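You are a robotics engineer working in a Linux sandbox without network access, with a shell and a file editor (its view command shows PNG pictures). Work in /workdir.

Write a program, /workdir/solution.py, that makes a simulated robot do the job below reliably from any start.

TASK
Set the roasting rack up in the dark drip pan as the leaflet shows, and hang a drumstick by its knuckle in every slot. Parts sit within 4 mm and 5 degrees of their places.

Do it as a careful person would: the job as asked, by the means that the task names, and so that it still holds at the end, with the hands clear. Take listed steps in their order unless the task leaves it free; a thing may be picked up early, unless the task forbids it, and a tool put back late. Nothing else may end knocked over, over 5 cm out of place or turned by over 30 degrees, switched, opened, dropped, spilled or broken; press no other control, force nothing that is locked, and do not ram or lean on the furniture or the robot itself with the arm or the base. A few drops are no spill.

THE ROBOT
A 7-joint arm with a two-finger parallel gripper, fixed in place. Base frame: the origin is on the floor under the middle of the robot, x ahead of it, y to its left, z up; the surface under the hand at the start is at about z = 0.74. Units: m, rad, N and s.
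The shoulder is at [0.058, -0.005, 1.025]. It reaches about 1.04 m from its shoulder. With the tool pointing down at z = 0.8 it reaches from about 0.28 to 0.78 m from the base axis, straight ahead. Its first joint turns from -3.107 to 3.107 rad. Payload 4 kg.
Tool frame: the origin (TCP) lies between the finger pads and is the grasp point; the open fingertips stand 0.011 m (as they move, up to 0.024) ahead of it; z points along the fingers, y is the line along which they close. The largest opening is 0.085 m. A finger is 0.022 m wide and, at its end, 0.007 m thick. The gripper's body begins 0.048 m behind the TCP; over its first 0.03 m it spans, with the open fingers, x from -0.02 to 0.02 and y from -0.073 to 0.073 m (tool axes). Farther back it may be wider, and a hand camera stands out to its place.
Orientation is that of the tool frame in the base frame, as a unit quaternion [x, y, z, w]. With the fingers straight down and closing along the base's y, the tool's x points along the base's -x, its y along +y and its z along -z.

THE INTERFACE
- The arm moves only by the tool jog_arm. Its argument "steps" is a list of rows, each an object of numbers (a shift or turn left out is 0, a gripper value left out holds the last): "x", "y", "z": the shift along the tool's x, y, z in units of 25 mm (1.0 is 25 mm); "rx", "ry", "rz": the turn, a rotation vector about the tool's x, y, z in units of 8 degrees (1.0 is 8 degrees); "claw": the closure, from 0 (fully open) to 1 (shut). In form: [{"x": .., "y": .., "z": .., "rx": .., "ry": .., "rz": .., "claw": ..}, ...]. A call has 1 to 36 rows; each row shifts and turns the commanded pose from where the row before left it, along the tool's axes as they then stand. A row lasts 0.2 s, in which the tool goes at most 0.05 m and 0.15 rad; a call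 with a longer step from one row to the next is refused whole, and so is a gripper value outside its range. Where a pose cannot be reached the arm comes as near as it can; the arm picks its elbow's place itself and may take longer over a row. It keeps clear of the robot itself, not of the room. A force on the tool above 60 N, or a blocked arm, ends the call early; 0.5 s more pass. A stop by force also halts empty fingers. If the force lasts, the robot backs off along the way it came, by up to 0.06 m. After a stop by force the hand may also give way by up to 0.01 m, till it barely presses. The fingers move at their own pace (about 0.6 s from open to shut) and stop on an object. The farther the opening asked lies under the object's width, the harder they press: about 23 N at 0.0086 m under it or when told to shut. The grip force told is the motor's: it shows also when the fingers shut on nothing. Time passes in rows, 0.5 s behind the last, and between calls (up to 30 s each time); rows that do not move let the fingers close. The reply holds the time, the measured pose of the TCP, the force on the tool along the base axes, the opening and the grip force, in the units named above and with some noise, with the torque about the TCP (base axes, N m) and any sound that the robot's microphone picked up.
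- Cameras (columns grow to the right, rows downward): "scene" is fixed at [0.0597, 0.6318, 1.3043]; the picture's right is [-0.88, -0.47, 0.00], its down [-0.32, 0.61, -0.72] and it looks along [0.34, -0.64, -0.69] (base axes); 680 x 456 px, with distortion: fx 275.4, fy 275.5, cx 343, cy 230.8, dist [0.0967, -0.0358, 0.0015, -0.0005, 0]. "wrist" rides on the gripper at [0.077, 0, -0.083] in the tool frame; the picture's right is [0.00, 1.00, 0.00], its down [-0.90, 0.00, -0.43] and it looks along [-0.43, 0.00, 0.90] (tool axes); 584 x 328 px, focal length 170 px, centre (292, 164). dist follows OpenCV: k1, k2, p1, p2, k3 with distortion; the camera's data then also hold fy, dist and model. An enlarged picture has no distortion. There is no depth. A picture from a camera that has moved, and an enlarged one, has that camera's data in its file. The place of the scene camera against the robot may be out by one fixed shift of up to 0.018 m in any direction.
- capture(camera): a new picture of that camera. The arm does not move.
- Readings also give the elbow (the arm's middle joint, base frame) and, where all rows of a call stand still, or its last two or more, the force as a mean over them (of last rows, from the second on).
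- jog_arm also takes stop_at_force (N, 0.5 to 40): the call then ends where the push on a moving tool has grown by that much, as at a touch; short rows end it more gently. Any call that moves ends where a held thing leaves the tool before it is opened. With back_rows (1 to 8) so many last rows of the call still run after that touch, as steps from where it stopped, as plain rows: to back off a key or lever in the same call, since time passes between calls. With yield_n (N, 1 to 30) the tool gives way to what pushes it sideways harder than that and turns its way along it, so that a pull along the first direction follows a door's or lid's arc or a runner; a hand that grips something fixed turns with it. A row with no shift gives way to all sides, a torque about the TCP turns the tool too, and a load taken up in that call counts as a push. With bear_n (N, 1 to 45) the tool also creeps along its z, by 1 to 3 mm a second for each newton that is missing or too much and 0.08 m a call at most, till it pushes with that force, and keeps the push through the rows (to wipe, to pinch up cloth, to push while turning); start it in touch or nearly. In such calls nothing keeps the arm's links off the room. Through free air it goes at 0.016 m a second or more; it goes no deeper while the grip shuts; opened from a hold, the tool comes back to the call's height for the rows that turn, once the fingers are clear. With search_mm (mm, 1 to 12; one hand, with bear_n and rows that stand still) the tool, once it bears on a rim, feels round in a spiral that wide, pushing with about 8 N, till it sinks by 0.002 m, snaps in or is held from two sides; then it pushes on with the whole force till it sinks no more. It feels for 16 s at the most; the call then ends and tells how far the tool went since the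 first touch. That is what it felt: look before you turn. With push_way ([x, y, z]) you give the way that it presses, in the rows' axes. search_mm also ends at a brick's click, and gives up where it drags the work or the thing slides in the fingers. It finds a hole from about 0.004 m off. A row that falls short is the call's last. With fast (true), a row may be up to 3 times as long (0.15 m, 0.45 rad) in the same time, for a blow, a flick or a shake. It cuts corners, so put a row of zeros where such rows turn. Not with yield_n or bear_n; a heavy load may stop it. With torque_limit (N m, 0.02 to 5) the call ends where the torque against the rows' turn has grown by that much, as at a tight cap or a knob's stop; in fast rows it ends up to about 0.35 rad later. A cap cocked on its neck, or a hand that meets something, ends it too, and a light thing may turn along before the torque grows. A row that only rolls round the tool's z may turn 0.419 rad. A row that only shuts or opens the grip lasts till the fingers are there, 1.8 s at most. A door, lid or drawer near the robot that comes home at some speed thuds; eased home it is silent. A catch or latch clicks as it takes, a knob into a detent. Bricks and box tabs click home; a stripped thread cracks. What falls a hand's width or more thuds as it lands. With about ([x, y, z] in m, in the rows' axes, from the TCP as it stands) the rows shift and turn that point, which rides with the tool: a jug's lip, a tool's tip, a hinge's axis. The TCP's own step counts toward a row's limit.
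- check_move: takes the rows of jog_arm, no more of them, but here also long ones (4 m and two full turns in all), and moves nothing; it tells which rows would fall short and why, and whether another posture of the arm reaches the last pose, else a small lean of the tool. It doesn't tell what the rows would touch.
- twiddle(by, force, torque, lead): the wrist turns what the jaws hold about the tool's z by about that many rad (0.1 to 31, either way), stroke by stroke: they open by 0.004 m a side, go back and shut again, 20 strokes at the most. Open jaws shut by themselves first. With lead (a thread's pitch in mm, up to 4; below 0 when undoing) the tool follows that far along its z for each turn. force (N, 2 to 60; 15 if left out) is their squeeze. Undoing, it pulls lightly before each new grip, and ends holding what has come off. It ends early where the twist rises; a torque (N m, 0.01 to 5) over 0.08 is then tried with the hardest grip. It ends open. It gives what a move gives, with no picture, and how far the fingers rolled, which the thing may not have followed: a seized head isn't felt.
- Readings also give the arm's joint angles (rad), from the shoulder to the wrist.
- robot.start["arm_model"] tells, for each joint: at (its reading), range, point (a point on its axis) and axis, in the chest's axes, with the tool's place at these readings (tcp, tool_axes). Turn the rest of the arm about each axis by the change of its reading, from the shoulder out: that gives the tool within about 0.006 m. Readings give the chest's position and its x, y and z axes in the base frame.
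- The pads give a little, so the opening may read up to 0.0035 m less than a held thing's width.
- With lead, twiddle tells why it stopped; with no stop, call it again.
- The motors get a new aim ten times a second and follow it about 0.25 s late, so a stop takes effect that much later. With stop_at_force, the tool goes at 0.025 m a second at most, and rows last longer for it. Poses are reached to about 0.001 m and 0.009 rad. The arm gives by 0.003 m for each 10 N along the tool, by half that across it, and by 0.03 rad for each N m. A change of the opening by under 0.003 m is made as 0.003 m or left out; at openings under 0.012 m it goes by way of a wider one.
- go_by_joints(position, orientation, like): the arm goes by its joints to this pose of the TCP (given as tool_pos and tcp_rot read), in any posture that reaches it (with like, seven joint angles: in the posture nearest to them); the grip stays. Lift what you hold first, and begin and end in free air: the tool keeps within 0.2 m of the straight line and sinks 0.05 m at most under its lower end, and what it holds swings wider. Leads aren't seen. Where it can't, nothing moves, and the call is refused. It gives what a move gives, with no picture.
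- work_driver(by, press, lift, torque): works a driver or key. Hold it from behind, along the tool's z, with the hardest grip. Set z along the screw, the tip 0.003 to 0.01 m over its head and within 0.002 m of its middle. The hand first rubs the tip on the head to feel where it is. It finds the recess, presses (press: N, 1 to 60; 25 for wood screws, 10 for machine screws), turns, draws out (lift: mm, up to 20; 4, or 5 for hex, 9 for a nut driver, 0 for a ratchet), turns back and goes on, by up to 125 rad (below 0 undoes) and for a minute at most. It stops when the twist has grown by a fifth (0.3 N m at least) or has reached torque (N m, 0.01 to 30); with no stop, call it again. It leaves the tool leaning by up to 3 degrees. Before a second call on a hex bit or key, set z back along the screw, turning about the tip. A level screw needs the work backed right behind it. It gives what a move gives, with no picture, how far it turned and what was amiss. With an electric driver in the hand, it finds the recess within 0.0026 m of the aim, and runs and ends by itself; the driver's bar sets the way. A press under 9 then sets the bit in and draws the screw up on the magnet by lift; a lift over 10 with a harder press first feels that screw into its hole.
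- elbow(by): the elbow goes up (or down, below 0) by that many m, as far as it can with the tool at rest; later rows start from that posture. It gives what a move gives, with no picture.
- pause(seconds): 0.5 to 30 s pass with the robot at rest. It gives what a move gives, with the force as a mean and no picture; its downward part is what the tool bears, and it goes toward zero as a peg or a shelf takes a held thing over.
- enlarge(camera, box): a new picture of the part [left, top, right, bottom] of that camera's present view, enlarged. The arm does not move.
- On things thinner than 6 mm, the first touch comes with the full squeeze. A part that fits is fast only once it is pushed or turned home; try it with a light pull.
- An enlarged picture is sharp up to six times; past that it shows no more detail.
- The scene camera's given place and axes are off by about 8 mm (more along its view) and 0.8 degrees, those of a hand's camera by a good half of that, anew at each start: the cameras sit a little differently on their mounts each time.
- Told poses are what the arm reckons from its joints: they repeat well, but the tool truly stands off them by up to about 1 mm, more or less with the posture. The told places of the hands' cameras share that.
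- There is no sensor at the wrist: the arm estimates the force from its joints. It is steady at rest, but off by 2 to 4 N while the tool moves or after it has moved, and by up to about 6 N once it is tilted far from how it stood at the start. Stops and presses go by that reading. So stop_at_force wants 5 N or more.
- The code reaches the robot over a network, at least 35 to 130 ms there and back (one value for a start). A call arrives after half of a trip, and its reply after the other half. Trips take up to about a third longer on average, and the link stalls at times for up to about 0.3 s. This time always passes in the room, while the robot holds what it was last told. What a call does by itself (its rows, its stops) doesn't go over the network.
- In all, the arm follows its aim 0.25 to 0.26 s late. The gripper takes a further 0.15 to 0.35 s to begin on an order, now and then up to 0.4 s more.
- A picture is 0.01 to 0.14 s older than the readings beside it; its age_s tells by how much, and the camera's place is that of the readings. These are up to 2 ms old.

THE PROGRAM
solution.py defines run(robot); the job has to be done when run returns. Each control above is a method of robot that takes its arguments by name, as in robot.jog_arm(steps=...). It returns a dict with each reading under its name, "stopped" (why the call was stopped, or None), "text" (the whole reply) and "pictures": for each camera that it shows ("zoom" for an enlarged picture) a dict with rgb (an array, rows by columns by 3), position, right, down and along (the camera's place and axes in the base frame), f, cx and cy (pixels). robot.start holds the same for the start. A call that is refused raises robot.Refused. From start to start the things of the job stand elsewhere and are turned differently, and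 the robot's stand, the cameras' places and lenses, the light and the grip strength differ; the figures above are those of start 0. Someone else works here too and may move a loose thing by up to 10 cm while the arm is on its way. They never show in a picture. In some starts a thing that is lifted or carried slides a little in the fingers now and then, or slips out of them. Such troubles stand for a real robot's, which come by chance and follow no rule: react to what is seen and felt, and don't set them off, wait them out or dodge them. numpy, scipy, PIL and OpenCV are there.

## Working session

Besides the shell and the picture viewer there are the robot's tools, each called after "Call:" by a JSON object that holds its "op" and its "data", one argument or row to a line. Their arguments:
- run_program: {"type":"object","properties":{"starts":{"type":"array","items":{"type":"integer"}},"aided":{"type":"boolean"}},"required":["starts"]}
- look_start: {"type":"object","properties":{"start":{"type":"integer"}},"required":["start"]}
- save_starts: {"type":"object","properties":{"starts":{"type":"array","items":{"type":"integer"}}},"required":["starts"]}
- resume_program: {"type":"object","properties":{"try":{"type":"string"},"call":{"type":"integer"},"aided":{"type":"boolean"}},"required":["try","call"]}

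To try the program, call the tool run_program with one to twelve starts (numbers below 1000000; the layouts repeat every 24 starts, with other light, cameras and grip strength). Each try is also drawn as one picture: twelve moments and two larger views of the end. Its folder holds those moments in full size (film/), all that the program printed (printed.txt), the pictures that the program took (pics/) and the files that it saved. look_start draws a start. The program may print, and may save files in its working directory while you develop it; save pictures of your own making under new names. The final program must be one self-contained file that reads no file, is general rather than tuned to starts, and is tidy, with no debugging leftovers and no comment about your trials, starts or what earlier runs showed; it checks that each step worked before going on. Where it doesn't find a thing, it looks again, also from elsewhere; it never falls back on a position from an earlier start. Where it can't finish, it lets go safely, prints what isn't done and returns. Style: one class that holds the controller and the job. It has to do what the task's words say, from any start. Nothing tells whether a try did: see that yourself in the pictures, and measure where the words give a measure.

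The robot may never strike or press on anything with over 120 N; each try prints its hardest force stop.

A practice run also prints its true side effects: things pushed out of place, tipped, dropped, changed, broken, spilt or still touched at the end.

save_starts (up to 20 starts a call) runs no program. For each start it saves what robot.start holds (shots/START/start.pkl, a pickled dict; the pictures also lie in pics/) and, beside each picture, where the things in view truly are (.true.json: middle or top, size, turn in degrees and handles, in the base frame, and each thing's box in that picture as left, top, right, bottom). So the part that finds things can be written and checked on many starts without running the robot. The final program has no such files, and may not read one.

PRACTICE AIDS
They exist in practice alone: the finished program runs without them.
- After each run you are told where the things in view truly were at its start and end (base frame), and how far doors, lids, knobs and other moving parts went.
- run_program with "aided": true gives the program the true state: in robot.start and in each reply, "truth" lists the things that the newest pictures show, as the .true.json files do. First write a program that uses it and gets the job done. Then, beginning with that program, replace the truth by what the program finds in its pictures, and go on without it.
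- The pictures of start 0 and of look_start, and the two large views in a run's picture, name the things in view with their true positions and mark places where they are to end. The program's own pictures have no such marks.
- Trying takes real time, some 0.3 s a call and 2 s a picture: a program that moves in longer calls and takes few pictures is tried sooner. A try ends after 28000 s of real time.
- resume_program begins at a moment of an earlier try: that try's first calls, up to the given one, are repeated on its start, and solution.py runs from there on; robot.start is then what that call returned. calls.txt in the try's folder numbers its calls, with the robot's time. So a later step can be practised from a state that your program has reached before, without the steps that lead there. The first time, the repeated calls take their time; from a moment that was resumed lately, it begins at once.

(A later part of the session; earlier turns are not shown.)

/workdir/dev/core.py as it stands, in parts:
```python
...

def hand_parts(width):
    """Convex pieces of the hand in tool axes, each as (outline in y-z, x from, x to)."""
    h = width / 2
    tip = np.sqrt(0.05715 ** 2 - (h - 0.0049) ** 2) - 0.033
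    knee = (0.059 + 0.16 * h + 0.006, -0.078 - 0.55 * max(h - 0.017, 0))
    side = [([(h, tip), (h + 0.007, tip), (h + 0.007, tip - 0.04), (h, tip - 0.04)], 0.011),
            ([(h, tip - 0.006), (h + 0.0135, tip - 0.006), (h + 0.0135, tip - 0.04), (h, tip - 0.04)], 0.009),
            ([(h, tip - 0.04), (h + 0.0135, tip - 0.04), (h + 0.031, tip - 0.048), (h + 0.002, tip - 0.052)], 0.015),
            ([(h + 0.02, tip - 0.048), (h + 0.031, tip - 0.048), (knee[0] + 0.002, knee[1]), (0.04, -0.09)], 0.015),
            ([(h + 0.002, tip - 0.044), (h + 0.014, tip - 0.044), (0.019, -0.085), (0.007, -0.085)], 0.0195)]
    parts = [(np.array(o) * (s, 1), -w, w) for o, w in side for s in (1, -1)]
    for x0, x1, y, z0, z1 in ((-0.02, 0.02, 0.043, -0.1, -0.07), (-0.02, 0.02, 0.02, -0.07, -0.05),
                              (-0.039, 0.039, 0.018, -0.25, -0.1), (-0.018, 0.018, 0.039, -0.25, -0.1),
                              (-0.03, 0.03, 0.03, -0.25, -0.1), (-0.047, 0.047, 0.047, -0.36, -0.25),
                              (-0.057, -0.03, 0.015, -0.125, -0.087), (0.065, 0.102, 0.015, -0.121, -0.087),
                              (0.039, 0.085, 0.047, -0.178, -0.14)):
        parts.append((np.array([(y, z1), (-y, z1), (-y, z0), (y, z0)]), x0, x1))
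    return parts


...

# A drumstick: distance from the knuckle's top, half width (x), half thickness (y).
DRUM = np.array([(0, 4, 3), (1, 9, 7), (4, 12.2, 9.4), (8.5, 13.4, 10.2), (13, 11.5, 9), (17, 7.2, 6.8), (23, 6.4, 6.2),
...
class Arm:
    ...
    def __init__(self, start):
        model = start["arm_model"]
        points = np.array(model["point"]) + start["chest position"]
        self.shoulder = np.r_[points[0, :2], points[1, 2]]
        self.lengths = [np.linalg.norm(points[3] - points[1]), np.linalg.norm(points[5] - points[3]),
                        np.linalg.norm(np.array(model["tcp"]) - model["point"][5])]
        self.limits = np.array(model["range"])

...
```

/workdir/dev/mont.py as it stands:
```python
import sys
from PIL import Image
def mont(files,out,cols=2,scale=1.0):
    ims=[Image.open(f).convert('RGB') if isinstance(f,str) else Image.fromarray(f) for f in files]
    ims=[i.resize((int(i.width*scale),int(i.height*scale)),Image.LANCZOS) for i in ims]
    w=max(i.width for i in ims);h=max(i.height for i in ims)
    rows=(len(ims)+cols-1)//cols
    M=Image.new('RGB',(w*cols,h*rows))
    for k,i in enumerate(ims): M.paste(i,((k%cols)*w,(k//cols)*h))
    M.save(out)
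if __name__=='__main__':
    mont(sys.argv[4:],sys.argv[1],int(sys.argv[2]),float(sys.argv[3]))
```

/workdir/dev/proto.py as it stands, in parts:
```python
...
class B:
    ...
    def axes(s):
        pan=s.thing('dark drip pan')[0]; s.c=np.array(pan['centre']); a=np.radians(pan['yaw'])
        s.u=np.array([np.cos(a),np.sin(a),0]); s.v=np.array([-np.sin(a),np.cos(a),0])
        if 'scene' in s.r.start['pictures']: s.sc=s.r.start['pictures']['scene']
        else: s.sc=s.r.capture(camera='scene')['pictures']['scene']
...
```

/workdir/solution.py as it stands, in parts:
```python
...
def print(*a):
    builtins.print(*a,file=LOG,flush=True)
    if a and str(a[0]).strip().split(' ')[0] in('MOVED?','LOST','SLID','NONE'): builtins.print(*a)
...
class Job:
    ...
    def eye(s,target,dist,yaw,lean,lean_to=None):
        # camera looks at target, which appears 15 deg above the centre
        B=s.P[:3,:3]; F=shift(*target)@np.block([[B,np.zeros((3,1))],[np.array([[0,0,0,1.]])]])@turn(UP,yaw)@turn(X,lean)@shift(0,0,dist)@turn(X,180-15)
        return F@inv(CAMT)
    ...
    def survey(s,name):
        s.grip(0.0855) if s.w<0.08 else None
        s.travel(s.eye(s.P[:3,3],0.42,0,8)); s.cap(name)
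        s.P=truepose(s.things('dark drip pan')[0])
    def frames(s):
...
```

View /workdir/m1.png

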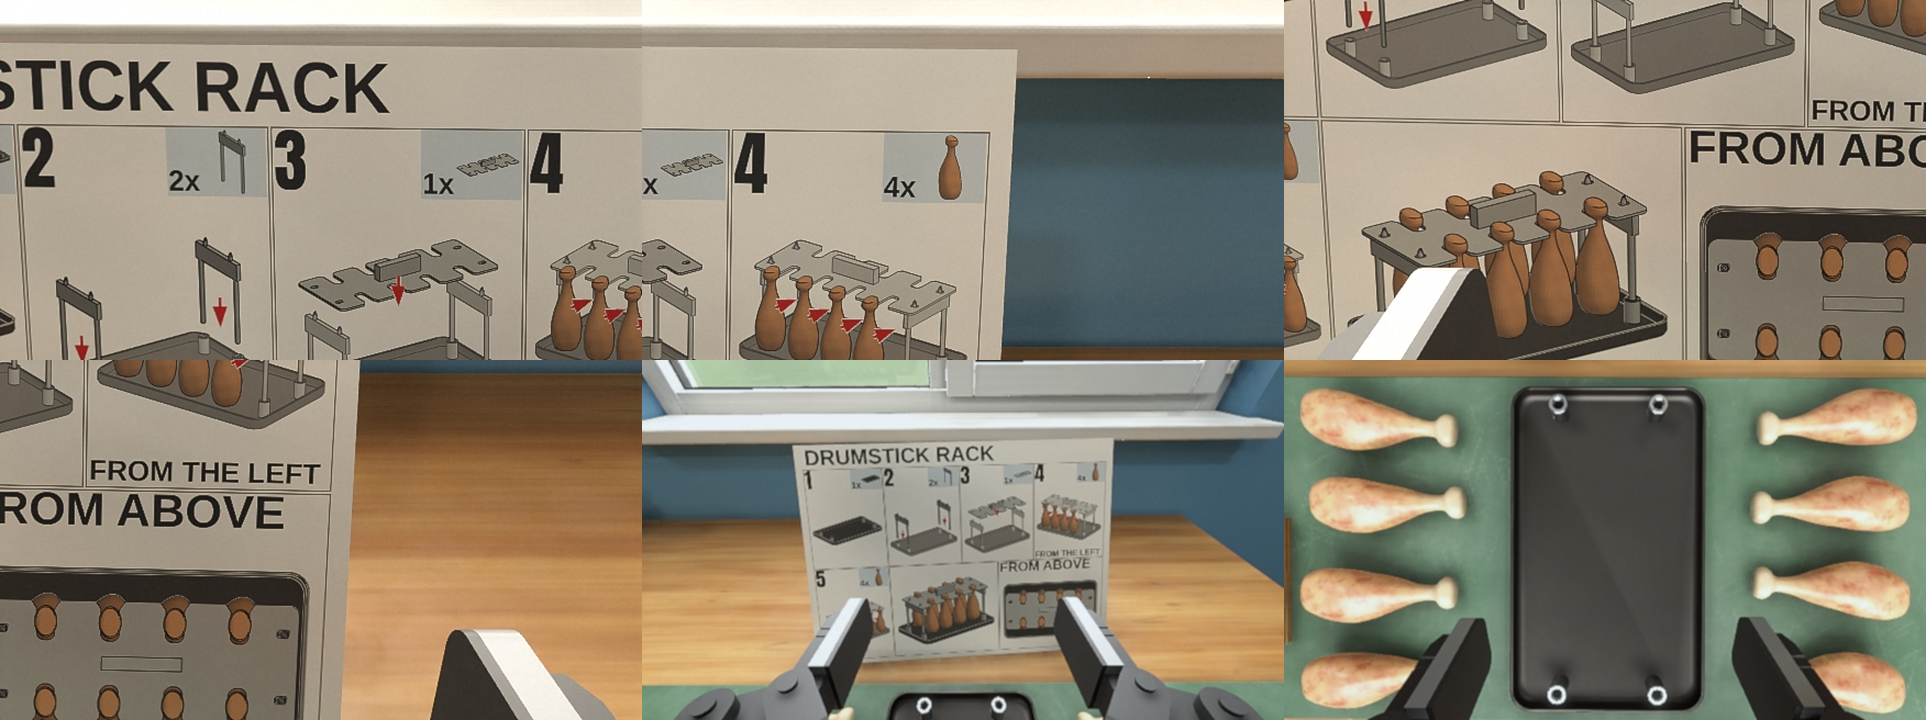

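```bash
cd /workdir
grep -h "^grip" runs/015_start[0457]/log.txt | grep "w 0.006" | cut -c1-50
cat > dev/multi.py <<'E'
import pickle,sys,glob
sys.path.insert(0,'/workdir/dev')
from mont import mont
# multi.py runs(comma) cols scale crop(l,t,r,b|-) names...
ims=[]
for r in sys.argv[1].split(','):
    P=pickle.load(open(sorted(glob.glob('/workdir/runs/%s*/'%r))[-1]+'ex.pkl','rb'))
    for k in sys.argv[5:]:
        im=P[k]['rgb']
        if sys.argv[4]!='-':
            l,t,rr,b=map(int,sys.argv[4].split(',')); im=im[t:b,l:rr].copy()
        ims.append(im)
mont(ims,'/workdir/m1.png',int(sys.argv[2]),float(sys.argv[3]))
E
python dev/multi.py 015_start0,013_start1,015_start4,015_start5,015_start7,013_start0 12 1.6 242,0,342,328 fupz0 fhiz0 floz0 floz1
```

```text
grip   t=58 e 0.7 0.4 w 0.0068 F 23.0 q [0.1 1.  0
grip   t=88 e 0.4 0.1 w 0.0068 F 22.4 q [0.1 0.8 0
grip   t=55 e 0.4 0.3 w 0.0068 F 39.5 q [ 0.1  1.1
grip   t=83 e 0.5 0.1 w 0.0068 F 39.4 q [0.1 1.  0
grip   t=55 e 0.4 0.5 w 0.0067 F 34.7 q [ 0.2  1.1
grip   t=83 e 0.5 0.2 w 0.0067 F 35.3 q [0.2 0.9 0
grip   t=55 e 0.3 0.1 w 0.0068 F 29.8 q [ 0.3  1.2
grip   t=85 e 0.5 0.1 w 0.0068 F 29.8 q [0.3 1.  0
```

View /workdir/m1.png

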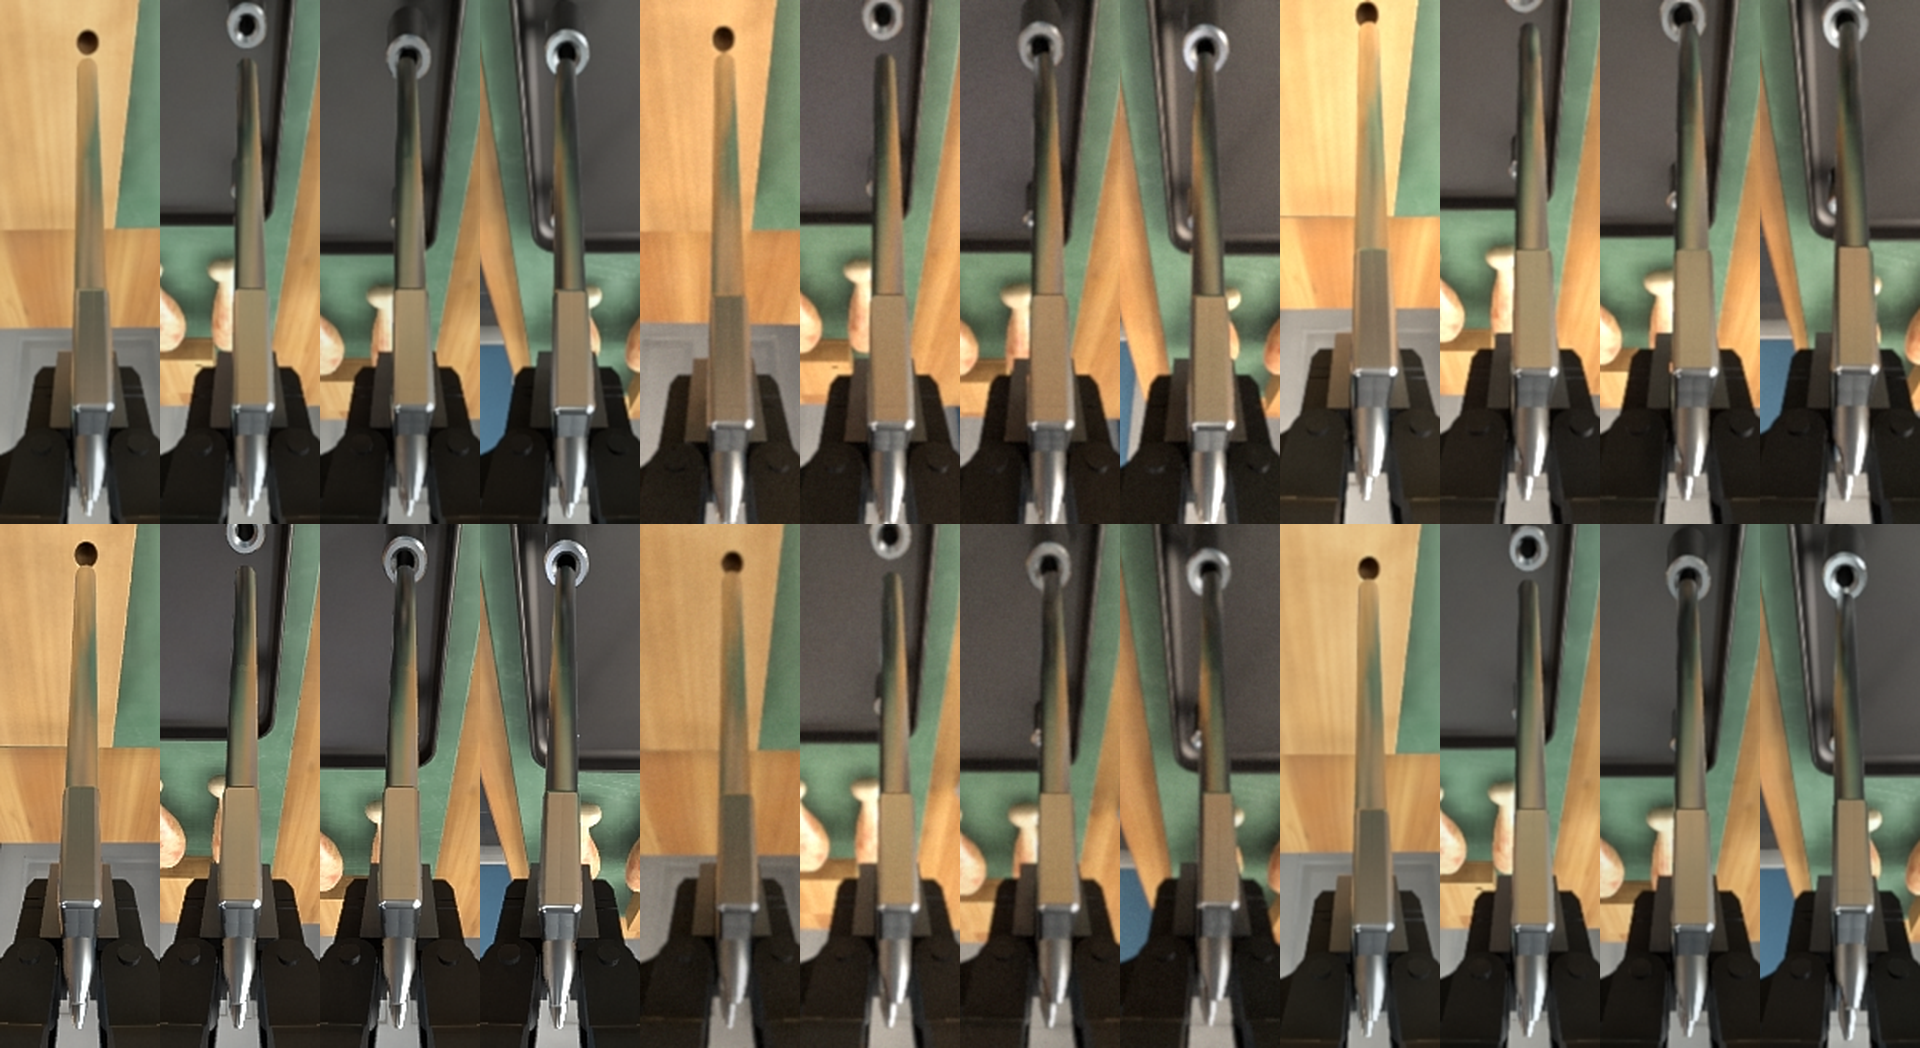

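```bash
cd /workdir
grep -h "slotted steel plate', " runs/01[135]_*/log.txt runs/011*/printed.txt 2>/dev/null| cut -c1-140
cat > dev/geo.py <<'E'
"""Builds the roasting rack in its drip pan and hangs the eight drumsticks in it.

Rack axes: x across the pan (the slots run along it), y along the pan and away from the robot, z up from the board.
"""
import itertools
from types import SimpleNamespace

import cv2
import numpy as np
from scipy.optimize import least_squares
from scipy.spatial.transform import Rotation

X, Y, UP = np.eye(3)
inv = np.linalg.inv


# ---------------------------------------------------------------- poses

def unit(v):
    v = np.asarray(v, float)
    return v / np.maximum(np.linalg.norm(v, axis=-1, keepdims=True), 1e-12)


def shift(x=0.0, y=0.0, z=0.0):
    T = np.eye(4)
    T[:3, 3] = x, y, z
    return T


def twist(by):
    """The pose given by three shifts and a rotation vector."""
    T = shift(*by[:3])
    T[:3, :3] = Rotation.from_rotvec(by[3:]).as_matrix()
    return T


def untwist(T):
    return np.r_[T[:3, 3], Rotation.from_matrix(T[:3, :3]).as_rotvec()]


def turn(axis, degrees):
    return twist(np.r_[0, 0, 0, axis * np.radians(degrees)])


def pose(origin, z, x):
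    """The pose at origin with this z axis, and its x axis as near to x as may be."""
    z = unit(z)
    x = unit(x - z * (x @ z))
    T = shift(*origin)
    T[:3, :3] = np.column_stack([x, np.cross(z, x), z])
    return T


def moved(T, by):
    return shift(*by) @ T


def carry(T, points):
    return np.asarray(points, float) @ T[:3, :3].T + T[:3, 3]


def gap(A, B):
    """Distance and angle (degrees) between two poses."""
    by = untwist(inv(A) @ B)
    return np.linalg.norm(by[:3]), np.degrees(np.linalg.norm(by[3:]))


def between(A, B, part):
    return A @ twist(part * untwist(inv(A) @ B))


def corners(low, high):
    return np.array(list(itertools.product(*zip(low, high))), float)

E
cat > dev/vis.py <<'E'

# ---------------------------------------------------------------- seeing

def project(view, points):
    """Pixels and depths of points."""
    q = carry(inv(view.pose), points)
    depth = np.maximum(q[..., 2], 0.005)
    x, y = q[..., 0] / depth, q[..., 1] / depth
    if view.dist is not None:
        k1, k2, p1, p2 = view.dist[:4]
        r = np.minimum(x * x + y * y, 2.5)
        gain = 1 + k1 * r + k2 * r * r
        x, y = x * gain + 2 * p1 * x * y + p2 * (r + 2 * x * x), y * gain + 2 * p2 * x * y + p1 * (r + 2 * y * y)
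    return np.stack([x, y], -1) * view.f + view.centre, depth


def sample(image, pixels):
    return cv2.remap(image, pixels.astype(np.float32), None, cv2.INTER_LINEAR)


def make_view(picture, mount=np.eye(4), cover=()):
    """A picture with its camera's pose and the mask of what the convex point sets of cover leave free."""
    told = shift(*picture["position"])
    told[:3, :3] = Rotation.from_matrix(np.column_stack([picture[k] for k in ("right", "down", "along")])).as_matrix()
    image = cv2.GaussianBlur(np.log(np.float32(picture["rgb"]) + 40), (0, 0), 0.8)
    view = SimpleNamespace(told=told, pose=told @ mount, image=image, f=picture["f"], dist=picture.get("dist"),
                           centre=np.array([picture["cx"], picture["cy"]]) - HALF, free=np.zeros(image.shape[:2], np.float32))
    view.free[2:-2, 2:-2] = 1
    for points in cover:
        hull = cv2.convexHull(np.int32(project(view, points)[0]))
        cv2.fillConvexPoly(view.free, hull, 0)
        cv2.polylines(view.free, [hull], True, 0, 3 + int(view.f / 60))
    return view


def edges(view, shape, T, reach):
    """For each visible point of a shape's outline at T: the best edge within reach (m) across the outline."""
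    points, along = shape.outline(carry(inv(T), view.pose[:3, 3]))
    pixels, depth = project(view, carry(T, points))
    seen = (sample(view.free, pixels[None])[0] > 0.99) & (depth > 0.02)
    points, pixels, depth = points[seen], pixels[seen], depth[seen]
    if not len(points):
        return None
    along = unit(project(view, carry(T, points + 1e-4 * along[seen]))[0] - pixels)
    out = along[:, ::-1] * (-1, 1)
    reach = np.maximum(reach * view.f / depth, 1.5)[:, None]
    steps = np.arange(-int(reach.max()) - 3, int(reach.max()) + 4)
    lines = pixels[:, None] + steps[:, None] * out[:, None]
    colours = sum(sample(view.image, lines + k * along[:, None]) for k in (-2, -1, 0, 1, 2)) / 5
    change = colours[:, :-2] - colours[:, 2:]
    strength = np.linalg.norm(change, axis=2) if shape.tint is None else np.maximum(change @ unit(shape.tint), 0)
    before, middle, after = strength[:, :-2], strength[:, 1:-1], strength[:, 2:]
    steps = steps[2:-2]
    peaks = (middle >= before) & (middle > after) & (np.abs(steps) <= reach) & (sample(view.free, lines[:, 2:-2]) > 0.99)
    worth = peaks * middle * np.exp(-(steps / reach) ** 2)
    best = np.arange(len(points)), worth.argmax(1)
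    offset = steps[best[1]] + (after - before)[best] / np.maximum(2 * (2 * middle - before - after)[best], 1e-6) * peaks[best]
    weight = np.clip(peaks[best] * middle[best] / 0.06 - 0.4, 0, 1)
    return SimpleNamespace(view=view, points=points, out=out, goal=(pixels * out).sum(1) + offset, offset=offset,
                           weight=weight, per_metre=view.f / depth)


def fit(views, shape, T, spread, reaches=(0.008, 0.005, 0.003, 0.002, 0.0015)):
    """Moves T till the shape's outline lies on the pictures' edges. Gives the pose and the share of the outline that does.

    spread tells how far T may be out: three shifts (mm) and three turns (degrees) in its own axes.
    """
    spread = np.array(spread) * np.repeat([0.001, np.pi / 180], 3)
    by = np.zeros(6)
    for reach in reaches:
        found = [e for e in (edges(view, shape, T @ twist(by * spread), reach) for view in views) if e]
        if sum(len(e.points) for e in found) < 8:
            return T, 0.0
        weight = np.concatenate([e.weight for e in found])
        scale = np.concatenate([np.maximum(reach * e.per_metre / 4, 0.6) for e in found])

        def misses(by):
            at = T @ twist(by * spread)
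            return np.concatenate([(project(e.view, carry(at, e.points))[0] * e.out).sum(1) - e.goal for e in found]) / scale

        miss = misses(by)
        slope = np.column_stack([(misses(by + 0.01 * d) - miss) / 0.01 for d in np.eye(6)])
        step = np.zeros(6)
        for _ in range(4):
            weighed = slope.T * weight / (1 + (miss + slope @ step) ** 2)
            step = -np.linalg.solve(weighed @ slope + np.eye(6), weighed @ miss + by)
        by += step
    return T @ twist(by * spread), (weight * (np.abs(misses(by)) < 1.6)).mean()


def search(view, shape, T, region, half, yaws, count=4, cell=0.003):
    """Likely poses of a shape that lies like T, only elsewhere within half (x, y) of region and turned by one of yaws."""
    points, along = shape.outline(carry(inv(T), T[:3, 3] + UP))
    points, along = carry(T, points) - T[:3, 3], along @ T[:3, :3].T
    radius = int(np.abs(points[:, :2]).max() * 1.15 / cell) + 3
    x, y = (cell * np.arange(-int(h / cell) - radius, int(h / cell) + radius + 1) for h in half)
    grid = carry(region, np.dstack([*np.meshgrid(x, y), np.zeros((len(y), len(x)))]))
    grid[..., 2] = T[2, 3] + points[:, 2].mean()
    pixels, depth = project(view, grid)
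    blur = max(0.4 * cell * view.f / np.median(depth), 0.3)
    top = sample(cv2.GaussianBlur(view.image, (0, 0), blur), pixels)
    change = (cv2.Sobel(top, -1, 1, 0) + 1j * cv2.Sobel(top, -1, 0, 1)) / 4
    field = (change ** 2).sum(2)
    field = field / (np.abs(field) + 0.015) * (cv2.erode(sample(view.free, pixels), np.ones((3, 3))) > 0.99)
    field = cv2.GaussianBlur(np.float32(np.dstack([field.real, field.imag])), (0, 0), 0.7)
    scores = []
    for yaw in yaws:
        R = (inv(region) @ turn(UP, yaw))[:2, :3]
        spots, way = np.rint(points @ R.T / cell).astype(int) + radius, unit(along @ R.T) @ (1, 1j)
        stencil = np.zeros((2 * radius + 1,) * 2 + (2,), np.float32)
        np.add.at(stencil, (spots[:, 1], spots[:, 0]), -np.c_[(way ** 2).real, (way ** 2).imag] / len(spots))
        scores.append(cv2.matchTemplate(field, stencil, cv2.TM_CCORR))
    best, which = np.max(scores, 0), np.argmax(scores, 0)
    poses = []
    for _ in range(count):
        row, column = np.unravel_index(best.argmax(), best.shape)
        place = np.r_[grid[row + radius, column + radius, :2], T[2, 3]]
        poses.append((shift(*place) @ turn(UP, yaws[which[row, column]]) @ moved(T, -T[:3, 3]), best[row, column]))
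        cv2.circle(best, (int(column), int(row)), int(0.025 / cell), -1, -1)
    return poses

E
cat > dev/shapes.py <<'E'

# ---------------------------------------------------------------- the things
HALF = 0.5
BOARD = 0.752
SOCKETS = np.array([(x, y, 0.03) for x in (-0.041, 0.041) for y in (-0.122, 0.122)])


def oval(x, y, radius, centre=(0, 0, 0), step=0.004):
    """Points and tangents, anticlockwise, of a level rectangle with these half sizes and round corners."""
    ring = []
    for k, (a, b) in enumerate(((1, 1), (-1, 1), (-1, -1), (1, -1))):
        angles = np.radians(np.linspace(90 * k, 90 * k + 90, 9))
        ring += list(np.c_[a * (x - radius) + radius * np.cos(angles), b * (y - radius) + radius * np.sin(angles)])
    points, along = trace(ring + ring[:1], step)
    return points + centre, along


def trace(line, step=0.004):
    """Evenly spaced points and tangents of a line through given points."""
    line = np.array(line, float)
    line = np.c_[line, np.zeros((len(line), 3 - line.shape[1]))]
    run = np.r_[0, np.cumsum(np.linalg.norm(np.diff(line, axis=0), axis=1))]
    marks = np.linspace(0, run[-1], 2 * max(int(run[-1] / step), 1) + 1)[1::2]
    behind, points, ahead = (np.column_stack([np.interp(marks + d, run, c) for c in line.T]) for d in (-3e-4, 0, 3e-4))
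    return points, unit(ahead - behind)


def rigid(*lines, tint=None):
    points, along = (np.vstack(part) for part in zip(*lines))
    return SimpleNamespace(outline=lambda eye: (points, along), tint=tint)


RIM = rigid(oval(0.085, 0.1425, 0.018, (0, 0, 0.02), 0.006), tint=(-1, -1, -1))
RINGS = rigid(*(oval(0.0075, 0.0075, 0.0075, socket, 0.002) for socket in SOCKETS), tint=(1, 1, 1))
E
cat > dev/lab.py <<'E'
import pickle,glob,sys
for f in ('geo','shapes','vis'): exec(open('/workdir/dev/%s.py'%f).read())
_c={}; exec(open('/workdir/dev/core.py').read(),_c); hand_parts=_c['hand_parts']
sys.path.insert(0,'/workdir/dev')
from mont import mont
np.set_printoptions(precision=2,suppress=True,linewidth=170)
RUNS=['011_start2','013_start1','015_start0','015_start4','015_start5','015_start7']
def load(r): return pickle.load(open(glob.glob('/workdir/runs/%s*/ex.pkl'%r)[0],'rb'))
def cover(z):
    return [carry(z['T'],np.vstack([np.c_[np.full(len(o),x),o] for x in (x0,x1)])) for o,x0,x1 in hand_parts(z['w'])[:12]]
def V(z,mount=np.eye(4)):
    v=make_view(z,mount,cover(z)); v.rgb=z['rgb']; return v
def truepose(t):
    c=np.array(t['centre'],float); T=shift(*c)@turn(UP,t['yaw'])@turn(X,t['tilt']); n=t['name']
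    if 'drumstick' in n and 'leaf' not in n: return T@shift(0,0,0.0615)
    T=shift(*c)@turn(UP,t['yaw'])
    if 'pan' in n: return T@shift(0,0,-0.015)
    if 'leg' in n: return T@shift(0,0,0.0555)
    if 'plate' in n: return T@shift(0,0,-0.0095)
    if 'stand' in n: return T@shift(0,0,0.015)
    return T
def truth(z,name): return [truepose(t) for t in z['truth'] if t['name']==name]
def err(A,B): return untwist(inv(A)@B)*np.repeat([1000,180/np.pi],3)
def draw(v,items,scale=2):
    im=cv2.resize(v.rgb,None,fx=scale,fy=scale,interpolation=cv2.INTER_CUBIC)
    for k,(shape,T) in enumerate(items):
        p,_=shape.outline(carry(inv(T),v.pose[:3,3])); uv=(project(v,carry(T,p))[0]+.5)*scale-.5
        for q in uv:
            if np.abs(q).max()<5000: cv2.circle(im,tuple(np.int32(q*8).tolist()),10,((255,0,0),(0,0,255),(255,0,255))[k%3],-1,cv2.LINE_AA,3)
    return im
def top(v,T,hx,hy,cell):
    x,y=np.arange(-hx,hx+cell/2,cell),np.arange(hy,-hy-cell/2,-cell); g=carry(T,np.dstack([*np.meshgrid(x,y),np.zeros((len(y),len(x)))]))
    return cv2.remap(v.rgb,project(v,g)[0].astype(np.float32),None,cv2.INTER_CUBIC)
E
cat > /tmp/a.py <<'E'
exec(open('/workdir/dev/lab.py').read())
import time
ims=[]; M={}
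for r in RUNS:
    D=load(r); Pt=truth(D['ov0'],'dark drip pan')[0]; v=V(D['ov0']); t0=time.time()
    c=search(v,RIM,shift(0,0,BOARD),shift(.5,.25,0),(.3,.3),np.arange(-135,45,3.)); print(r,[round(float(s),2) for _,s in c],err(Pt,c[0][0]),time.time()-t0)
    P=c[0][0]; obs=[]; vs=[V(D['cal%d'%k]) for k in range(5)]
    for v in vs:
        A,s=fit([v],RIM,P,(8,8,4,.7,.7,2),(.014,.01,.006,.003,.002)); B,s2=fit([v],RINGS,A,(3,3,3,1,1,1),(.004,.003,.002,.0015,.001))
        print('   ',round(s,2),round(s2,2),err(A,B)); obs.append(project(v,carry(B,SOCKETS))[0]); ims.append(draw(v,[(RIM,A),(RINGS,B)],1))
    sp=np.array([5,5,5,.6,.6,.6,50,50,1,.1,.1,10])*np.tile(np.repeat([.001,np.pi/180],3),2)
    def res(x):
        m,p=twist((x*sp)[:6]),P@twist((x*sp)[6:]); out=[]
        for v,o in zip(vs,obs): v.pose=v.told@m; out.append((project(v,carry(p,SOCKETS))[0]-o).ravel()/.5)
        return np.r_[np.concatenate(out),x]
    o=least_squares(res,np.zeros(12)); x=o.x*sp; print('  mount',err(np.eye(4),twist(x[:6])),'pan',err(Pt,P@twist(x[6:])),'rms px',np.sqrt(np.mean(o.fun[:-12]**2))*.5, vs[0].f)
    M[r]=(twist(x[:6]),P@twist(x[6:]))
pickle.dump(M,open('/workdir/dev/mounts.pkl','wb'))
mont(ims[5:11],'/workdir/m1.png',3,1.1)
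E
python /tmp/a.py
```

```text
{'name': 'slotted steel plate', 'centre': [0.221, 0.439, 0.764], 'size': [0.11, 0.27, 0.025], 'yaw': -60.0, 'tilt': 0, 'foot_top_z': [0.752,
{'name': 'slotted steel plate', 'centre': [0.208, 0.582, 0.764], 'size': [0.11, 0.27, 0.025], 'yaw': -106.0, 'tilt': 0, 'foot_top_z': [0.752
{'name': 'slotted steel plate', 'centre': [0.291, 0.526, 0.764], 'size': [0.11, 0.27, 0.025], 'yaw': 21.0, 'tilt': 0, 'foot_top_z': [0.752, 
{'name': 'slotted steel plate', 'centre': [0.221, 0.439, 0.764], 'size': [0.11, 0.27, 0.025], 'yaw': -60.0, 'tilt': 0, 'foot_top_z': [0.752,
{'name': 'slotted steel plate', 'centre': [0.291, 0.526, 0.764], 'size': [0.11, 0.27, 0.025], 'yaw': 21.0, 'tilt': 0, 'foot_top_z': [0.752, 
{'name': 'slotted steel plate', 'centre': [0.245, 0.497, 0.764], 'size': [0.11, 0.27, 0.025], 'yaw': -28.0, 'tilt': 0, 'foot_top_z': [0.752,
{'name': 'slotted steel plate', 'centre': [0.219, 0.561, 0.764], 'size': [0.11, 0.27, 0.025], 'yaw': -138.0, 'tilt': 0, 'foot_top_z': [0.752
{'name': 'slotted steel plate', 'centre': [0.277, 0.532, 0.764], 'size': [0.11, 0.27, 0.025], 'yaw': 25.0, 'tilt': 0, 'foot_top_z': [0.752, 
011_start2 [0.77, 0.56, 0.53, 0.46] [ 5.02 -1.95  0.    0.    0.    2.  ] 0.38494277000427246
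    0.98 0.76 [-0.25 -2.24 11.09  2.31 -0.28 -0.  ]
    0.97 0.68 [-2.18 -1.02  9.93  1.04 -1.83  0.09]
    0.95 0.82 [-0.46 -1.21  6.51  0.45  0.15 -0.03]
    0.88 0.77 [ 0.42 -1.75  7.09  0.42 -0.21 -0.1 ]
    0.98 0.67 [ 2.29 -1.   10.71  1.76  1.34 -0.31]
  mount [-5.   -1.4  -3.16 -0.25 -0.06 -0.  ] pan [-0.21  0.84 -0.7  -0.04 -0.01  0.51] rms px 0.517775842531725 296.9
013_start1 [0.82, 0.59, 0.52, 0.47] [-0.  0.  0.  0.  0.  1.] 0.35725903511047363
    0.92 0.61 [-0.21 -0.29 10.12 -0.74  0.59 -0.02]
    0.94 0.59 [-2.51  0.17 10.47 -0.9  -1.35 -0.28]
    0.88 0.64 [-0.97 -0.93  6.24  0.17  0.44  0.  ]
    0.89 0.6 [-3.13 -0.93  9.41 -0.52 -2.27 -0.46]
    0.95 0.57 [ 2.53 -0.12 11.46 -0.06  1.51  0.12]
  mount [-2.26 -6.27  6.36 -0.41  0.6  -0.51] pan [-0.01  1.53 -1.37 -0.09  0.01  0.58] rms px 0.6110158003069345 296.9
015_start0 [0.84, 0.61, 0.56, 0.52] [2.12 0.71 0.   0.   0.   0.  ] 0.3204071521759033
    0.96 0.73 [-0.13 -0.69 11.04 -1.13 -0.17 -0.05]
    0.96 0.65 [-2.57 -1.02 10.55  1.11 -1.48  0.09]
    0.93 0.6 [-0.86 -1.19  7.    0.16  0.49  0.17]
    0.91 0.66 [-3.81 -1.07  9.33 -0.97 -1.42 -0.53]
    0.94 0.65 [ 2.93 -1.18 11.03  2.07  1.32 -0.16]
  mount [-2.07 -4.55  1.43 -0.46 -0.18  0.33] pan [ 0.12  0.55 -1.11 -0.02  0.05 -0.43] rms px 0.5838228935238446 296.9
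015_start4 [0.83, 0.6, 0.57, 0.48] [1.24 9.92 0.   0.   0.   1.  ] 0.31725215911865234
    0.95 0.67 [-0.06 -0.73 11.55 -0.8  -0.07 -0.04]
    0.95 0.57 [-2.51 -0.66 10.58  0.27 -1.12 -0.13]
    0.91 0.62 [-0.74 -1.22  6.26  0.18  0.21  0.12]
    0.88 0.53 [ 0.44 -1.57  7.15 -0.31 -0.62 -0.24]
    0.94 0.58 [ 2.43 -1.   11.36  1.47  1.29 -0.18]
  mount [-3.64  1.12  6.69 -0.89  0.28  0.29] pan [-0.55 -0.18 -1.13 -0.17 -0.03 -0.23] rms px 0.677305476764999 297.7
015_start5 [0.81, 0.6, 0.52, 0.49] [2.06 3.57 0.   0.   0.   1.  ] 0.33014869689941406
    0.97 0.66 [-0.08 -1.63 10.54  0.79  0.01  0.1 ]
    0.95 0.76 [-2.62 -1.39 10.1   2.22 -1.43  0.14]
    0.94 0.74 [-0.44 -1.33  6.87  0.03  0.29  0.21]
    0.93 0.77 [ 0.08 -1.29  7.59 -0.17 -0.03 -0.18]
    0.98 0.75 [ 2.72 -1.5  10.3   2.36  1.35 -0.11]
  mount [-0.4  -2.83  3.56 -0.97 -0.11 -0.56] pan [-0.42  0.14 -2.    0.02  0.02  0.35] rms px 0.5608946112569092 297.2
015_start7 [0.82, 0.66, 0.57, 0.52] [6.25 6.47 0.   0.   0.   1.  ] 0.32876062393188477
    0.94 0.53 [-0.03 -0.04  9.56 -0.84 -0.42 -0.06]
    0.94 0.53 [-2.31  0.23  9.55 -0.4  -1.39 -0.27]
    0.88 0.55 [-1.08 -0.98  6.04  0.43  0.08  0.08]
    0.87 0.52 [ 0.49 -1.43  7.32 -0.43 -0.63 -0.23]
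    0.96 0.55 [ 2.38 -0.19 11.37  0.25  1.23  0.01]
  mount [-3.88 -1.28  1.47 -0.63 -0.15  0.16] pan [ 1.62  0.88 -1.21 -0.17 -0.06 -0.22] rms px 0.5689900152386604 296.1
```

View /workdir/m1.png

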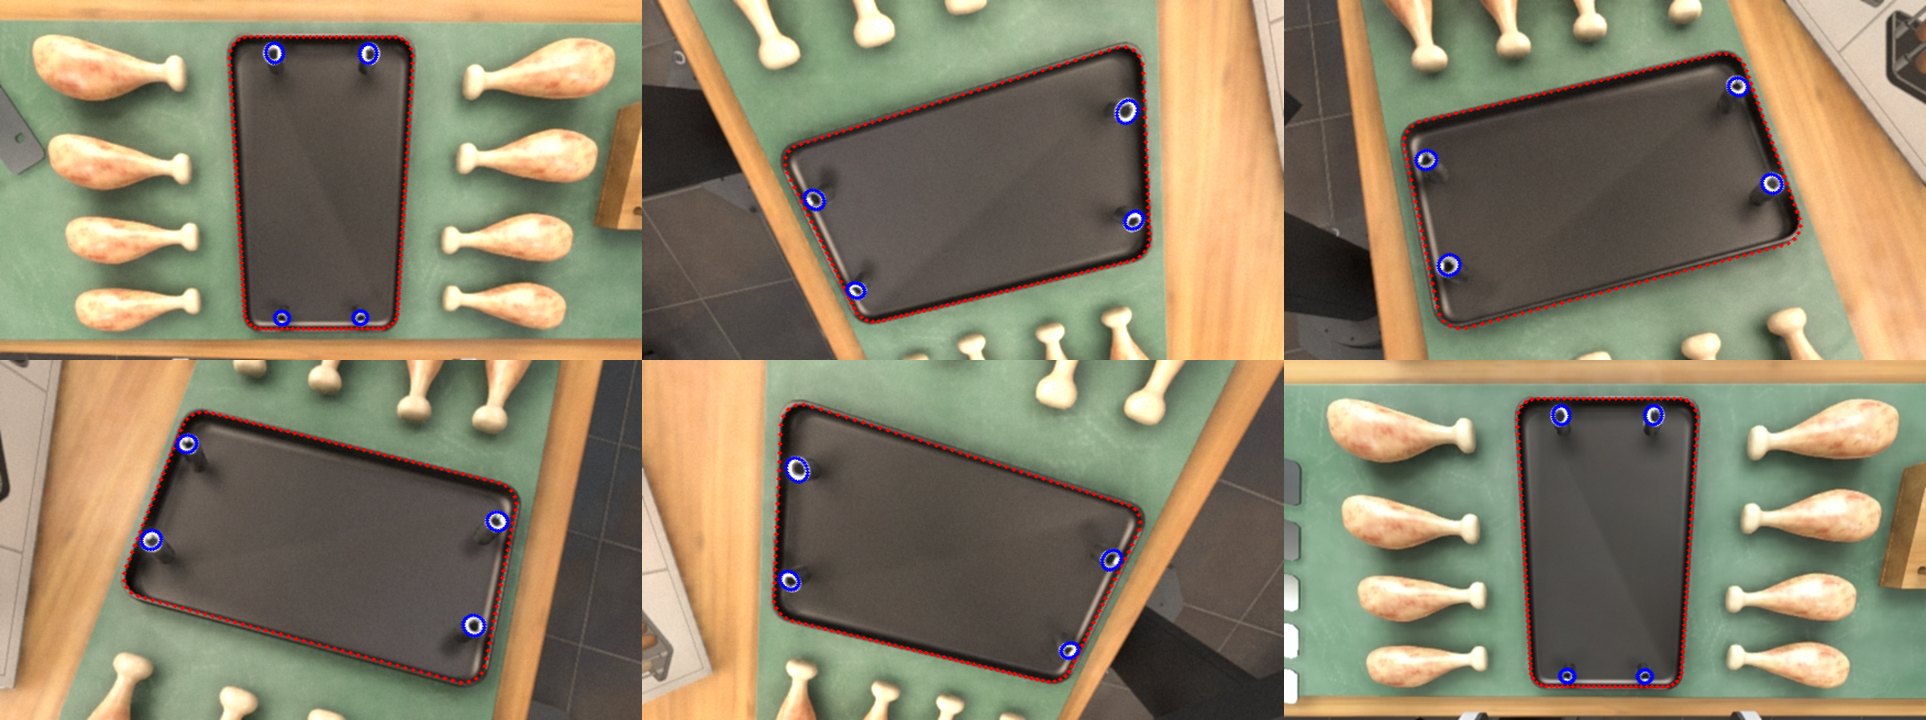

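```bash
cd /workdir; python - <<'E'
s=open('dev/vis.py').read()
s=s.replace('np.log(np.float32(picture["rgb"]) + 40)','np.float32(picture["rgb"])')
s=s.replace("weight = np.clip(peaks[best] * middle[best] / 0.06 - 0.4, 0, 1)","weight = np.clip(peaks[best] * middle[best] / (0.06 * (colours[:, 2:-2][best].mean(1) + 40)) - 0.4, 0, 1)")
s=s.replace("top = sample(cv2.GaussianBlur(view.image, (0, 0), blur), pixels)","top = np.log(sample(cv2.GaussianBlur(view.image, (0, 0), blur), pixels) + 40)")
open('dev/vis.py','w').write(s)
E
cat > /tmp/a.py <<'E'
exec(open('/workdir/dev/lab.py').read())
M=pickle.load(open('/workdir/dev/mounts.pkl','rb')); ims=[]
for r in RUNS:
    D=load(r); m,P=M[r]
    for k in (0,1,2,4):
        v=V(D['cal%d'%k],m)
        for s in SOCKETS: 
            im=top(v,P@shift(*s),.015,.015,.00025); cv2.circle(im,(60,60),30,(255,0,0),1); ims.append(im)
mont(ims,'/workdir/m1.png',16,1)
E
python /tmp/a.py
```

```text
(no output)
```

View /workdir/m1.png

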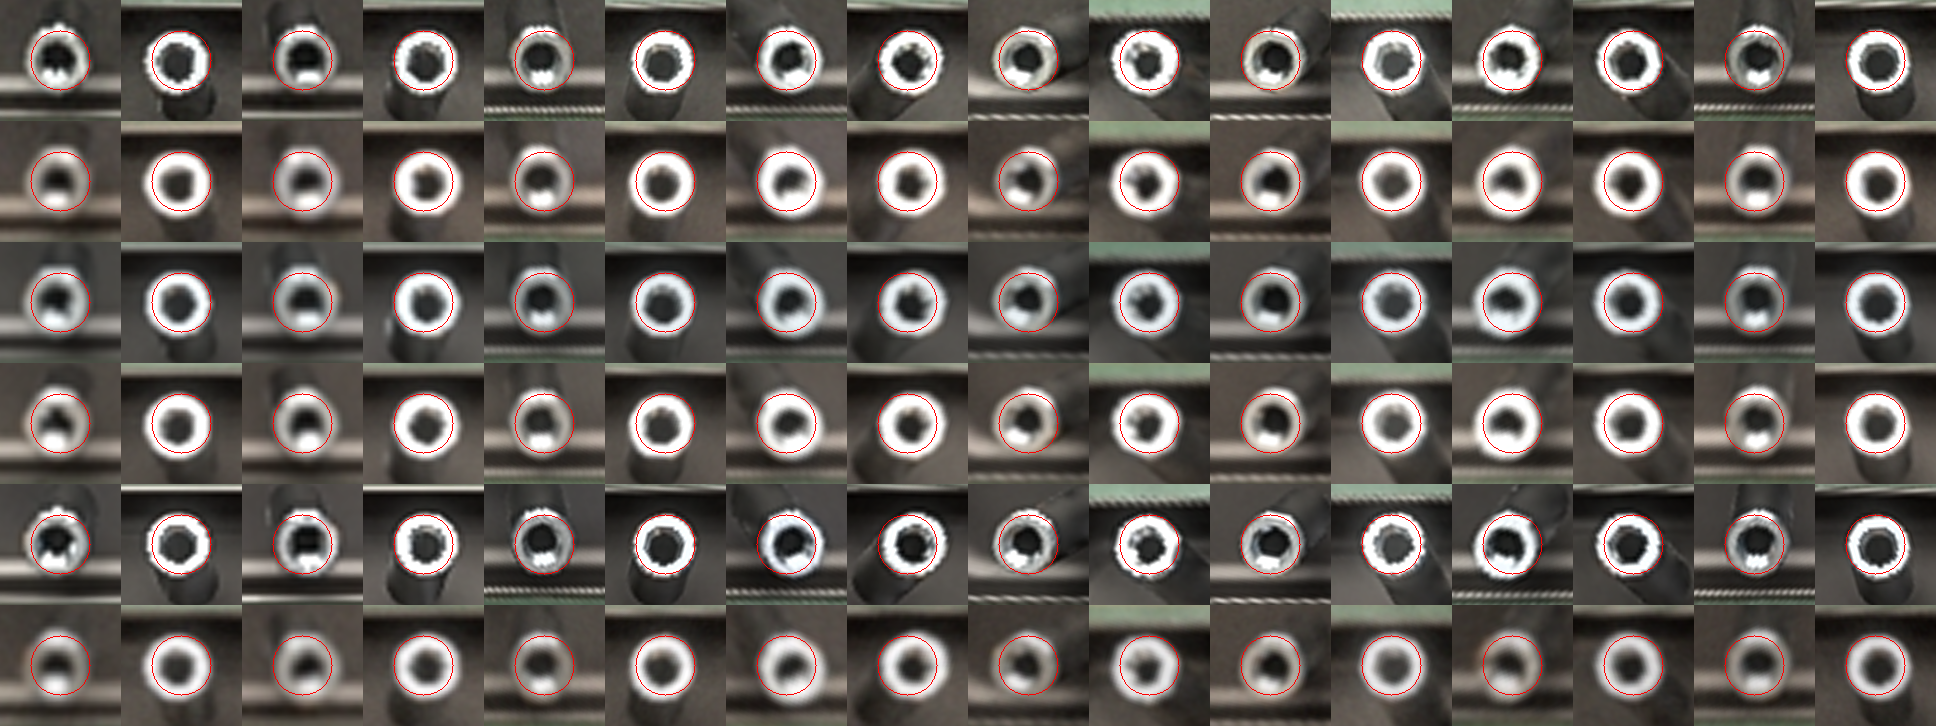

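```bash
cd /workdir; sed -i 's/(x, y, 0.03) for x/(x, y, 0.029) for x/; s/oval(0.0075, 0.0075, 0.0075, socket/oval(0.0082, 0.0082, 0.0082, socket/' dev/shapes.py
cat > /tmp/cal.py <<'E'
exec(open('/workdir/dev/lab.py').read())
M={}
for r in RUNS:
    D=load(r); Pt=truth(D['ov0'],'dark drip pan')[0]; v=V(D['ov0'])
    P=search(v,RIM,shift(0,0,BOARD),shift(.5,.25,0),(.3,.3),np.arange(-135,45,3.))[0][0]; obs=[]; vs=[V(D['cal%d'%k]) for k in range(5)]; sc=[]
    for v in vs:
        A,s=fit([v],RIM,P,(8,8,4,.7,.7,2),(.014,.01,.006,.003,.002)); B,s2=fit([v],RINGS,A,(3,3,8,2,2,1),(.004,.003,.002,.0015,.001)); sc+=[s,s2]
        obs.append(project(v,carry(B,SOCKETS))[0])
    sp=np.array([5,5,5,.6,.6,.6,50,50,1,.1,.1,10])*np.tile(np.repeat([.001,np.pi/180],3),2)
    def res(x):
        m,p=twist((x*sp)[:6]),P@twist((x*sp)[6:]); out=[]
        for v,o in zip(vs,obs): v.pose=v.told@m; out.append((project(v,carry(p,SOCKETS))[0]-o).ravel()/.5)
        return np.r_[np.concatenate(out),x]
    o=least_squares(res,np.zeros(12)); x=o.x*sp; print(r,np.array(sc),'\n  mount',err(np.eye(4),twist(x[:6])),'pan',err(Pt,P@twist(x[6:])),'rms px %.2f'%(np.sqrt(np.mean(o.fun[:-12]**2))*.5))
    M[r]=(twist(x[:6]),P@twist(x[6:]))
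pickle.dump(M,open('/workdir/dev/mounts.pkl','wb'))
E
python /tmp/cal.py
cat > /tmp/a.py <<'E'
exec(open('/workdir/dev/lab.py').read())
M=pickle.load(open('/workdir/dev/mounts.pkl','rb')); r='015_start5'; D=load(r); m,P=M[r]
def grid(im,hx,hy,cell):
    for x in np.arange(-np.floor(hx*100),np.floor(hx*100)+1)/100:
        for y in np.arange(-np.floor(hy*100),np.floor(hy*100)+1)/100: cv2.circle(im,(int(round((x+hx)/cell)),int(round((hy-y)/cell))),1 if (round(x*100)%5 or round(y*100)%5) else 3,(255,0,255),-1)
    return im
a=grid(top(V(D['cal0'],m),P@shift(0,0,.02),.1,.16,.00033),.1,.16,.00033)
z=D['pin']; L=truth(z,'slotted steel plate')[0]; b=grid(top(V(z,m),L,.07,.16,.00033),.07,.16,.00033)
z=D['stand1']; fs=truth(z,'steel leg frame'); S=(fs[0]+fs[1])/2; S[2,3]=.782; c=grid(top(V(z,m),S,.08,.08,.00033),.08,.08,.00033)
z=D['dpre0']; Ds=truth(z,'chicken drumstick'); d=min(Ds,key=lambda d:np.linalg.norm(d[:3,3]-z['T'][:3,3])); e=grid(top(V(z,m),d@turn(X,90)@shift(0,-.06,0)@turn(Y,180),.08,.08,.00033),.08,.08,.00033)
H=a.shape[0]; ce=np.vstack([c,e]); ce=cv2.resize(ce,(ce.shape[1],H))
cv2.imwrite('/workdir/m1.png',np.hstack([a,b,ce])[...,::-1])
E
python /tmp/a.py
```

```text
011_start2 [0.97 0.76 0.97 0.71 0.91 0.61 0.86 0.73 0.98 0.69] 
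  mount [-4.02  0.56 -2.59  0.19 -0.26  0.17] pan [ 0.54  1.29 -1.11  0.09 -0.18  0.33] rms px 0.94
013_start1 [0.95 0.8  0.95 0.77 0.88 0.54 0.86 0.76 0.95 0.74] 
  mount [-0.93 -3.61  7.99  0.19  0.46 -0.73] pan [ 0.3   1.79 -1.86 -0.06 -0.16  0.94] rms px 0.71
015_start0 [0.97 0.79 0.96 0.72 0.9  0.55 0.77 0.51 0.97 0.7 ] 
  mount [ 2.08 -3.25  2.42  0.   -0.23 -1.79] pan [ 0.23  1.69 -2.86  0.22 -0.21  1.46] rms px 1.34
015_start4 [0.97 0.79 0.97 0.73 0.9  0.62 0.86 0.84 0.97 0.7 ] 
  mount [-4.19  6.61  9.14  0.31  0.74 -0.77] pan [ 0.35  0.45 -2.11 -0.03 -0.39  1.02] rms px 1.56
015_start5 [0.96 0.65 0.97 0.67 0.9  0.38 0.92 0.74 0.97 0.69] 
  mount [-5.34 -1.95  2.25 -0.76  0.47  0.1 ] pan [-0.25  1.19 -1.05  0.   -0.03 -0.11] rms px 0.93
015_start7 [0.96 0.79 0.96 0.74 0.88 0.64 0.85 0.38 0.96 0.73] 
  mount [-4.44  0.04  3.2  -0.19  0.07 -0.09] pan [ 1.54  1.53 -2.67  0.21  0.22  0.4 ] rms px 1.31
```

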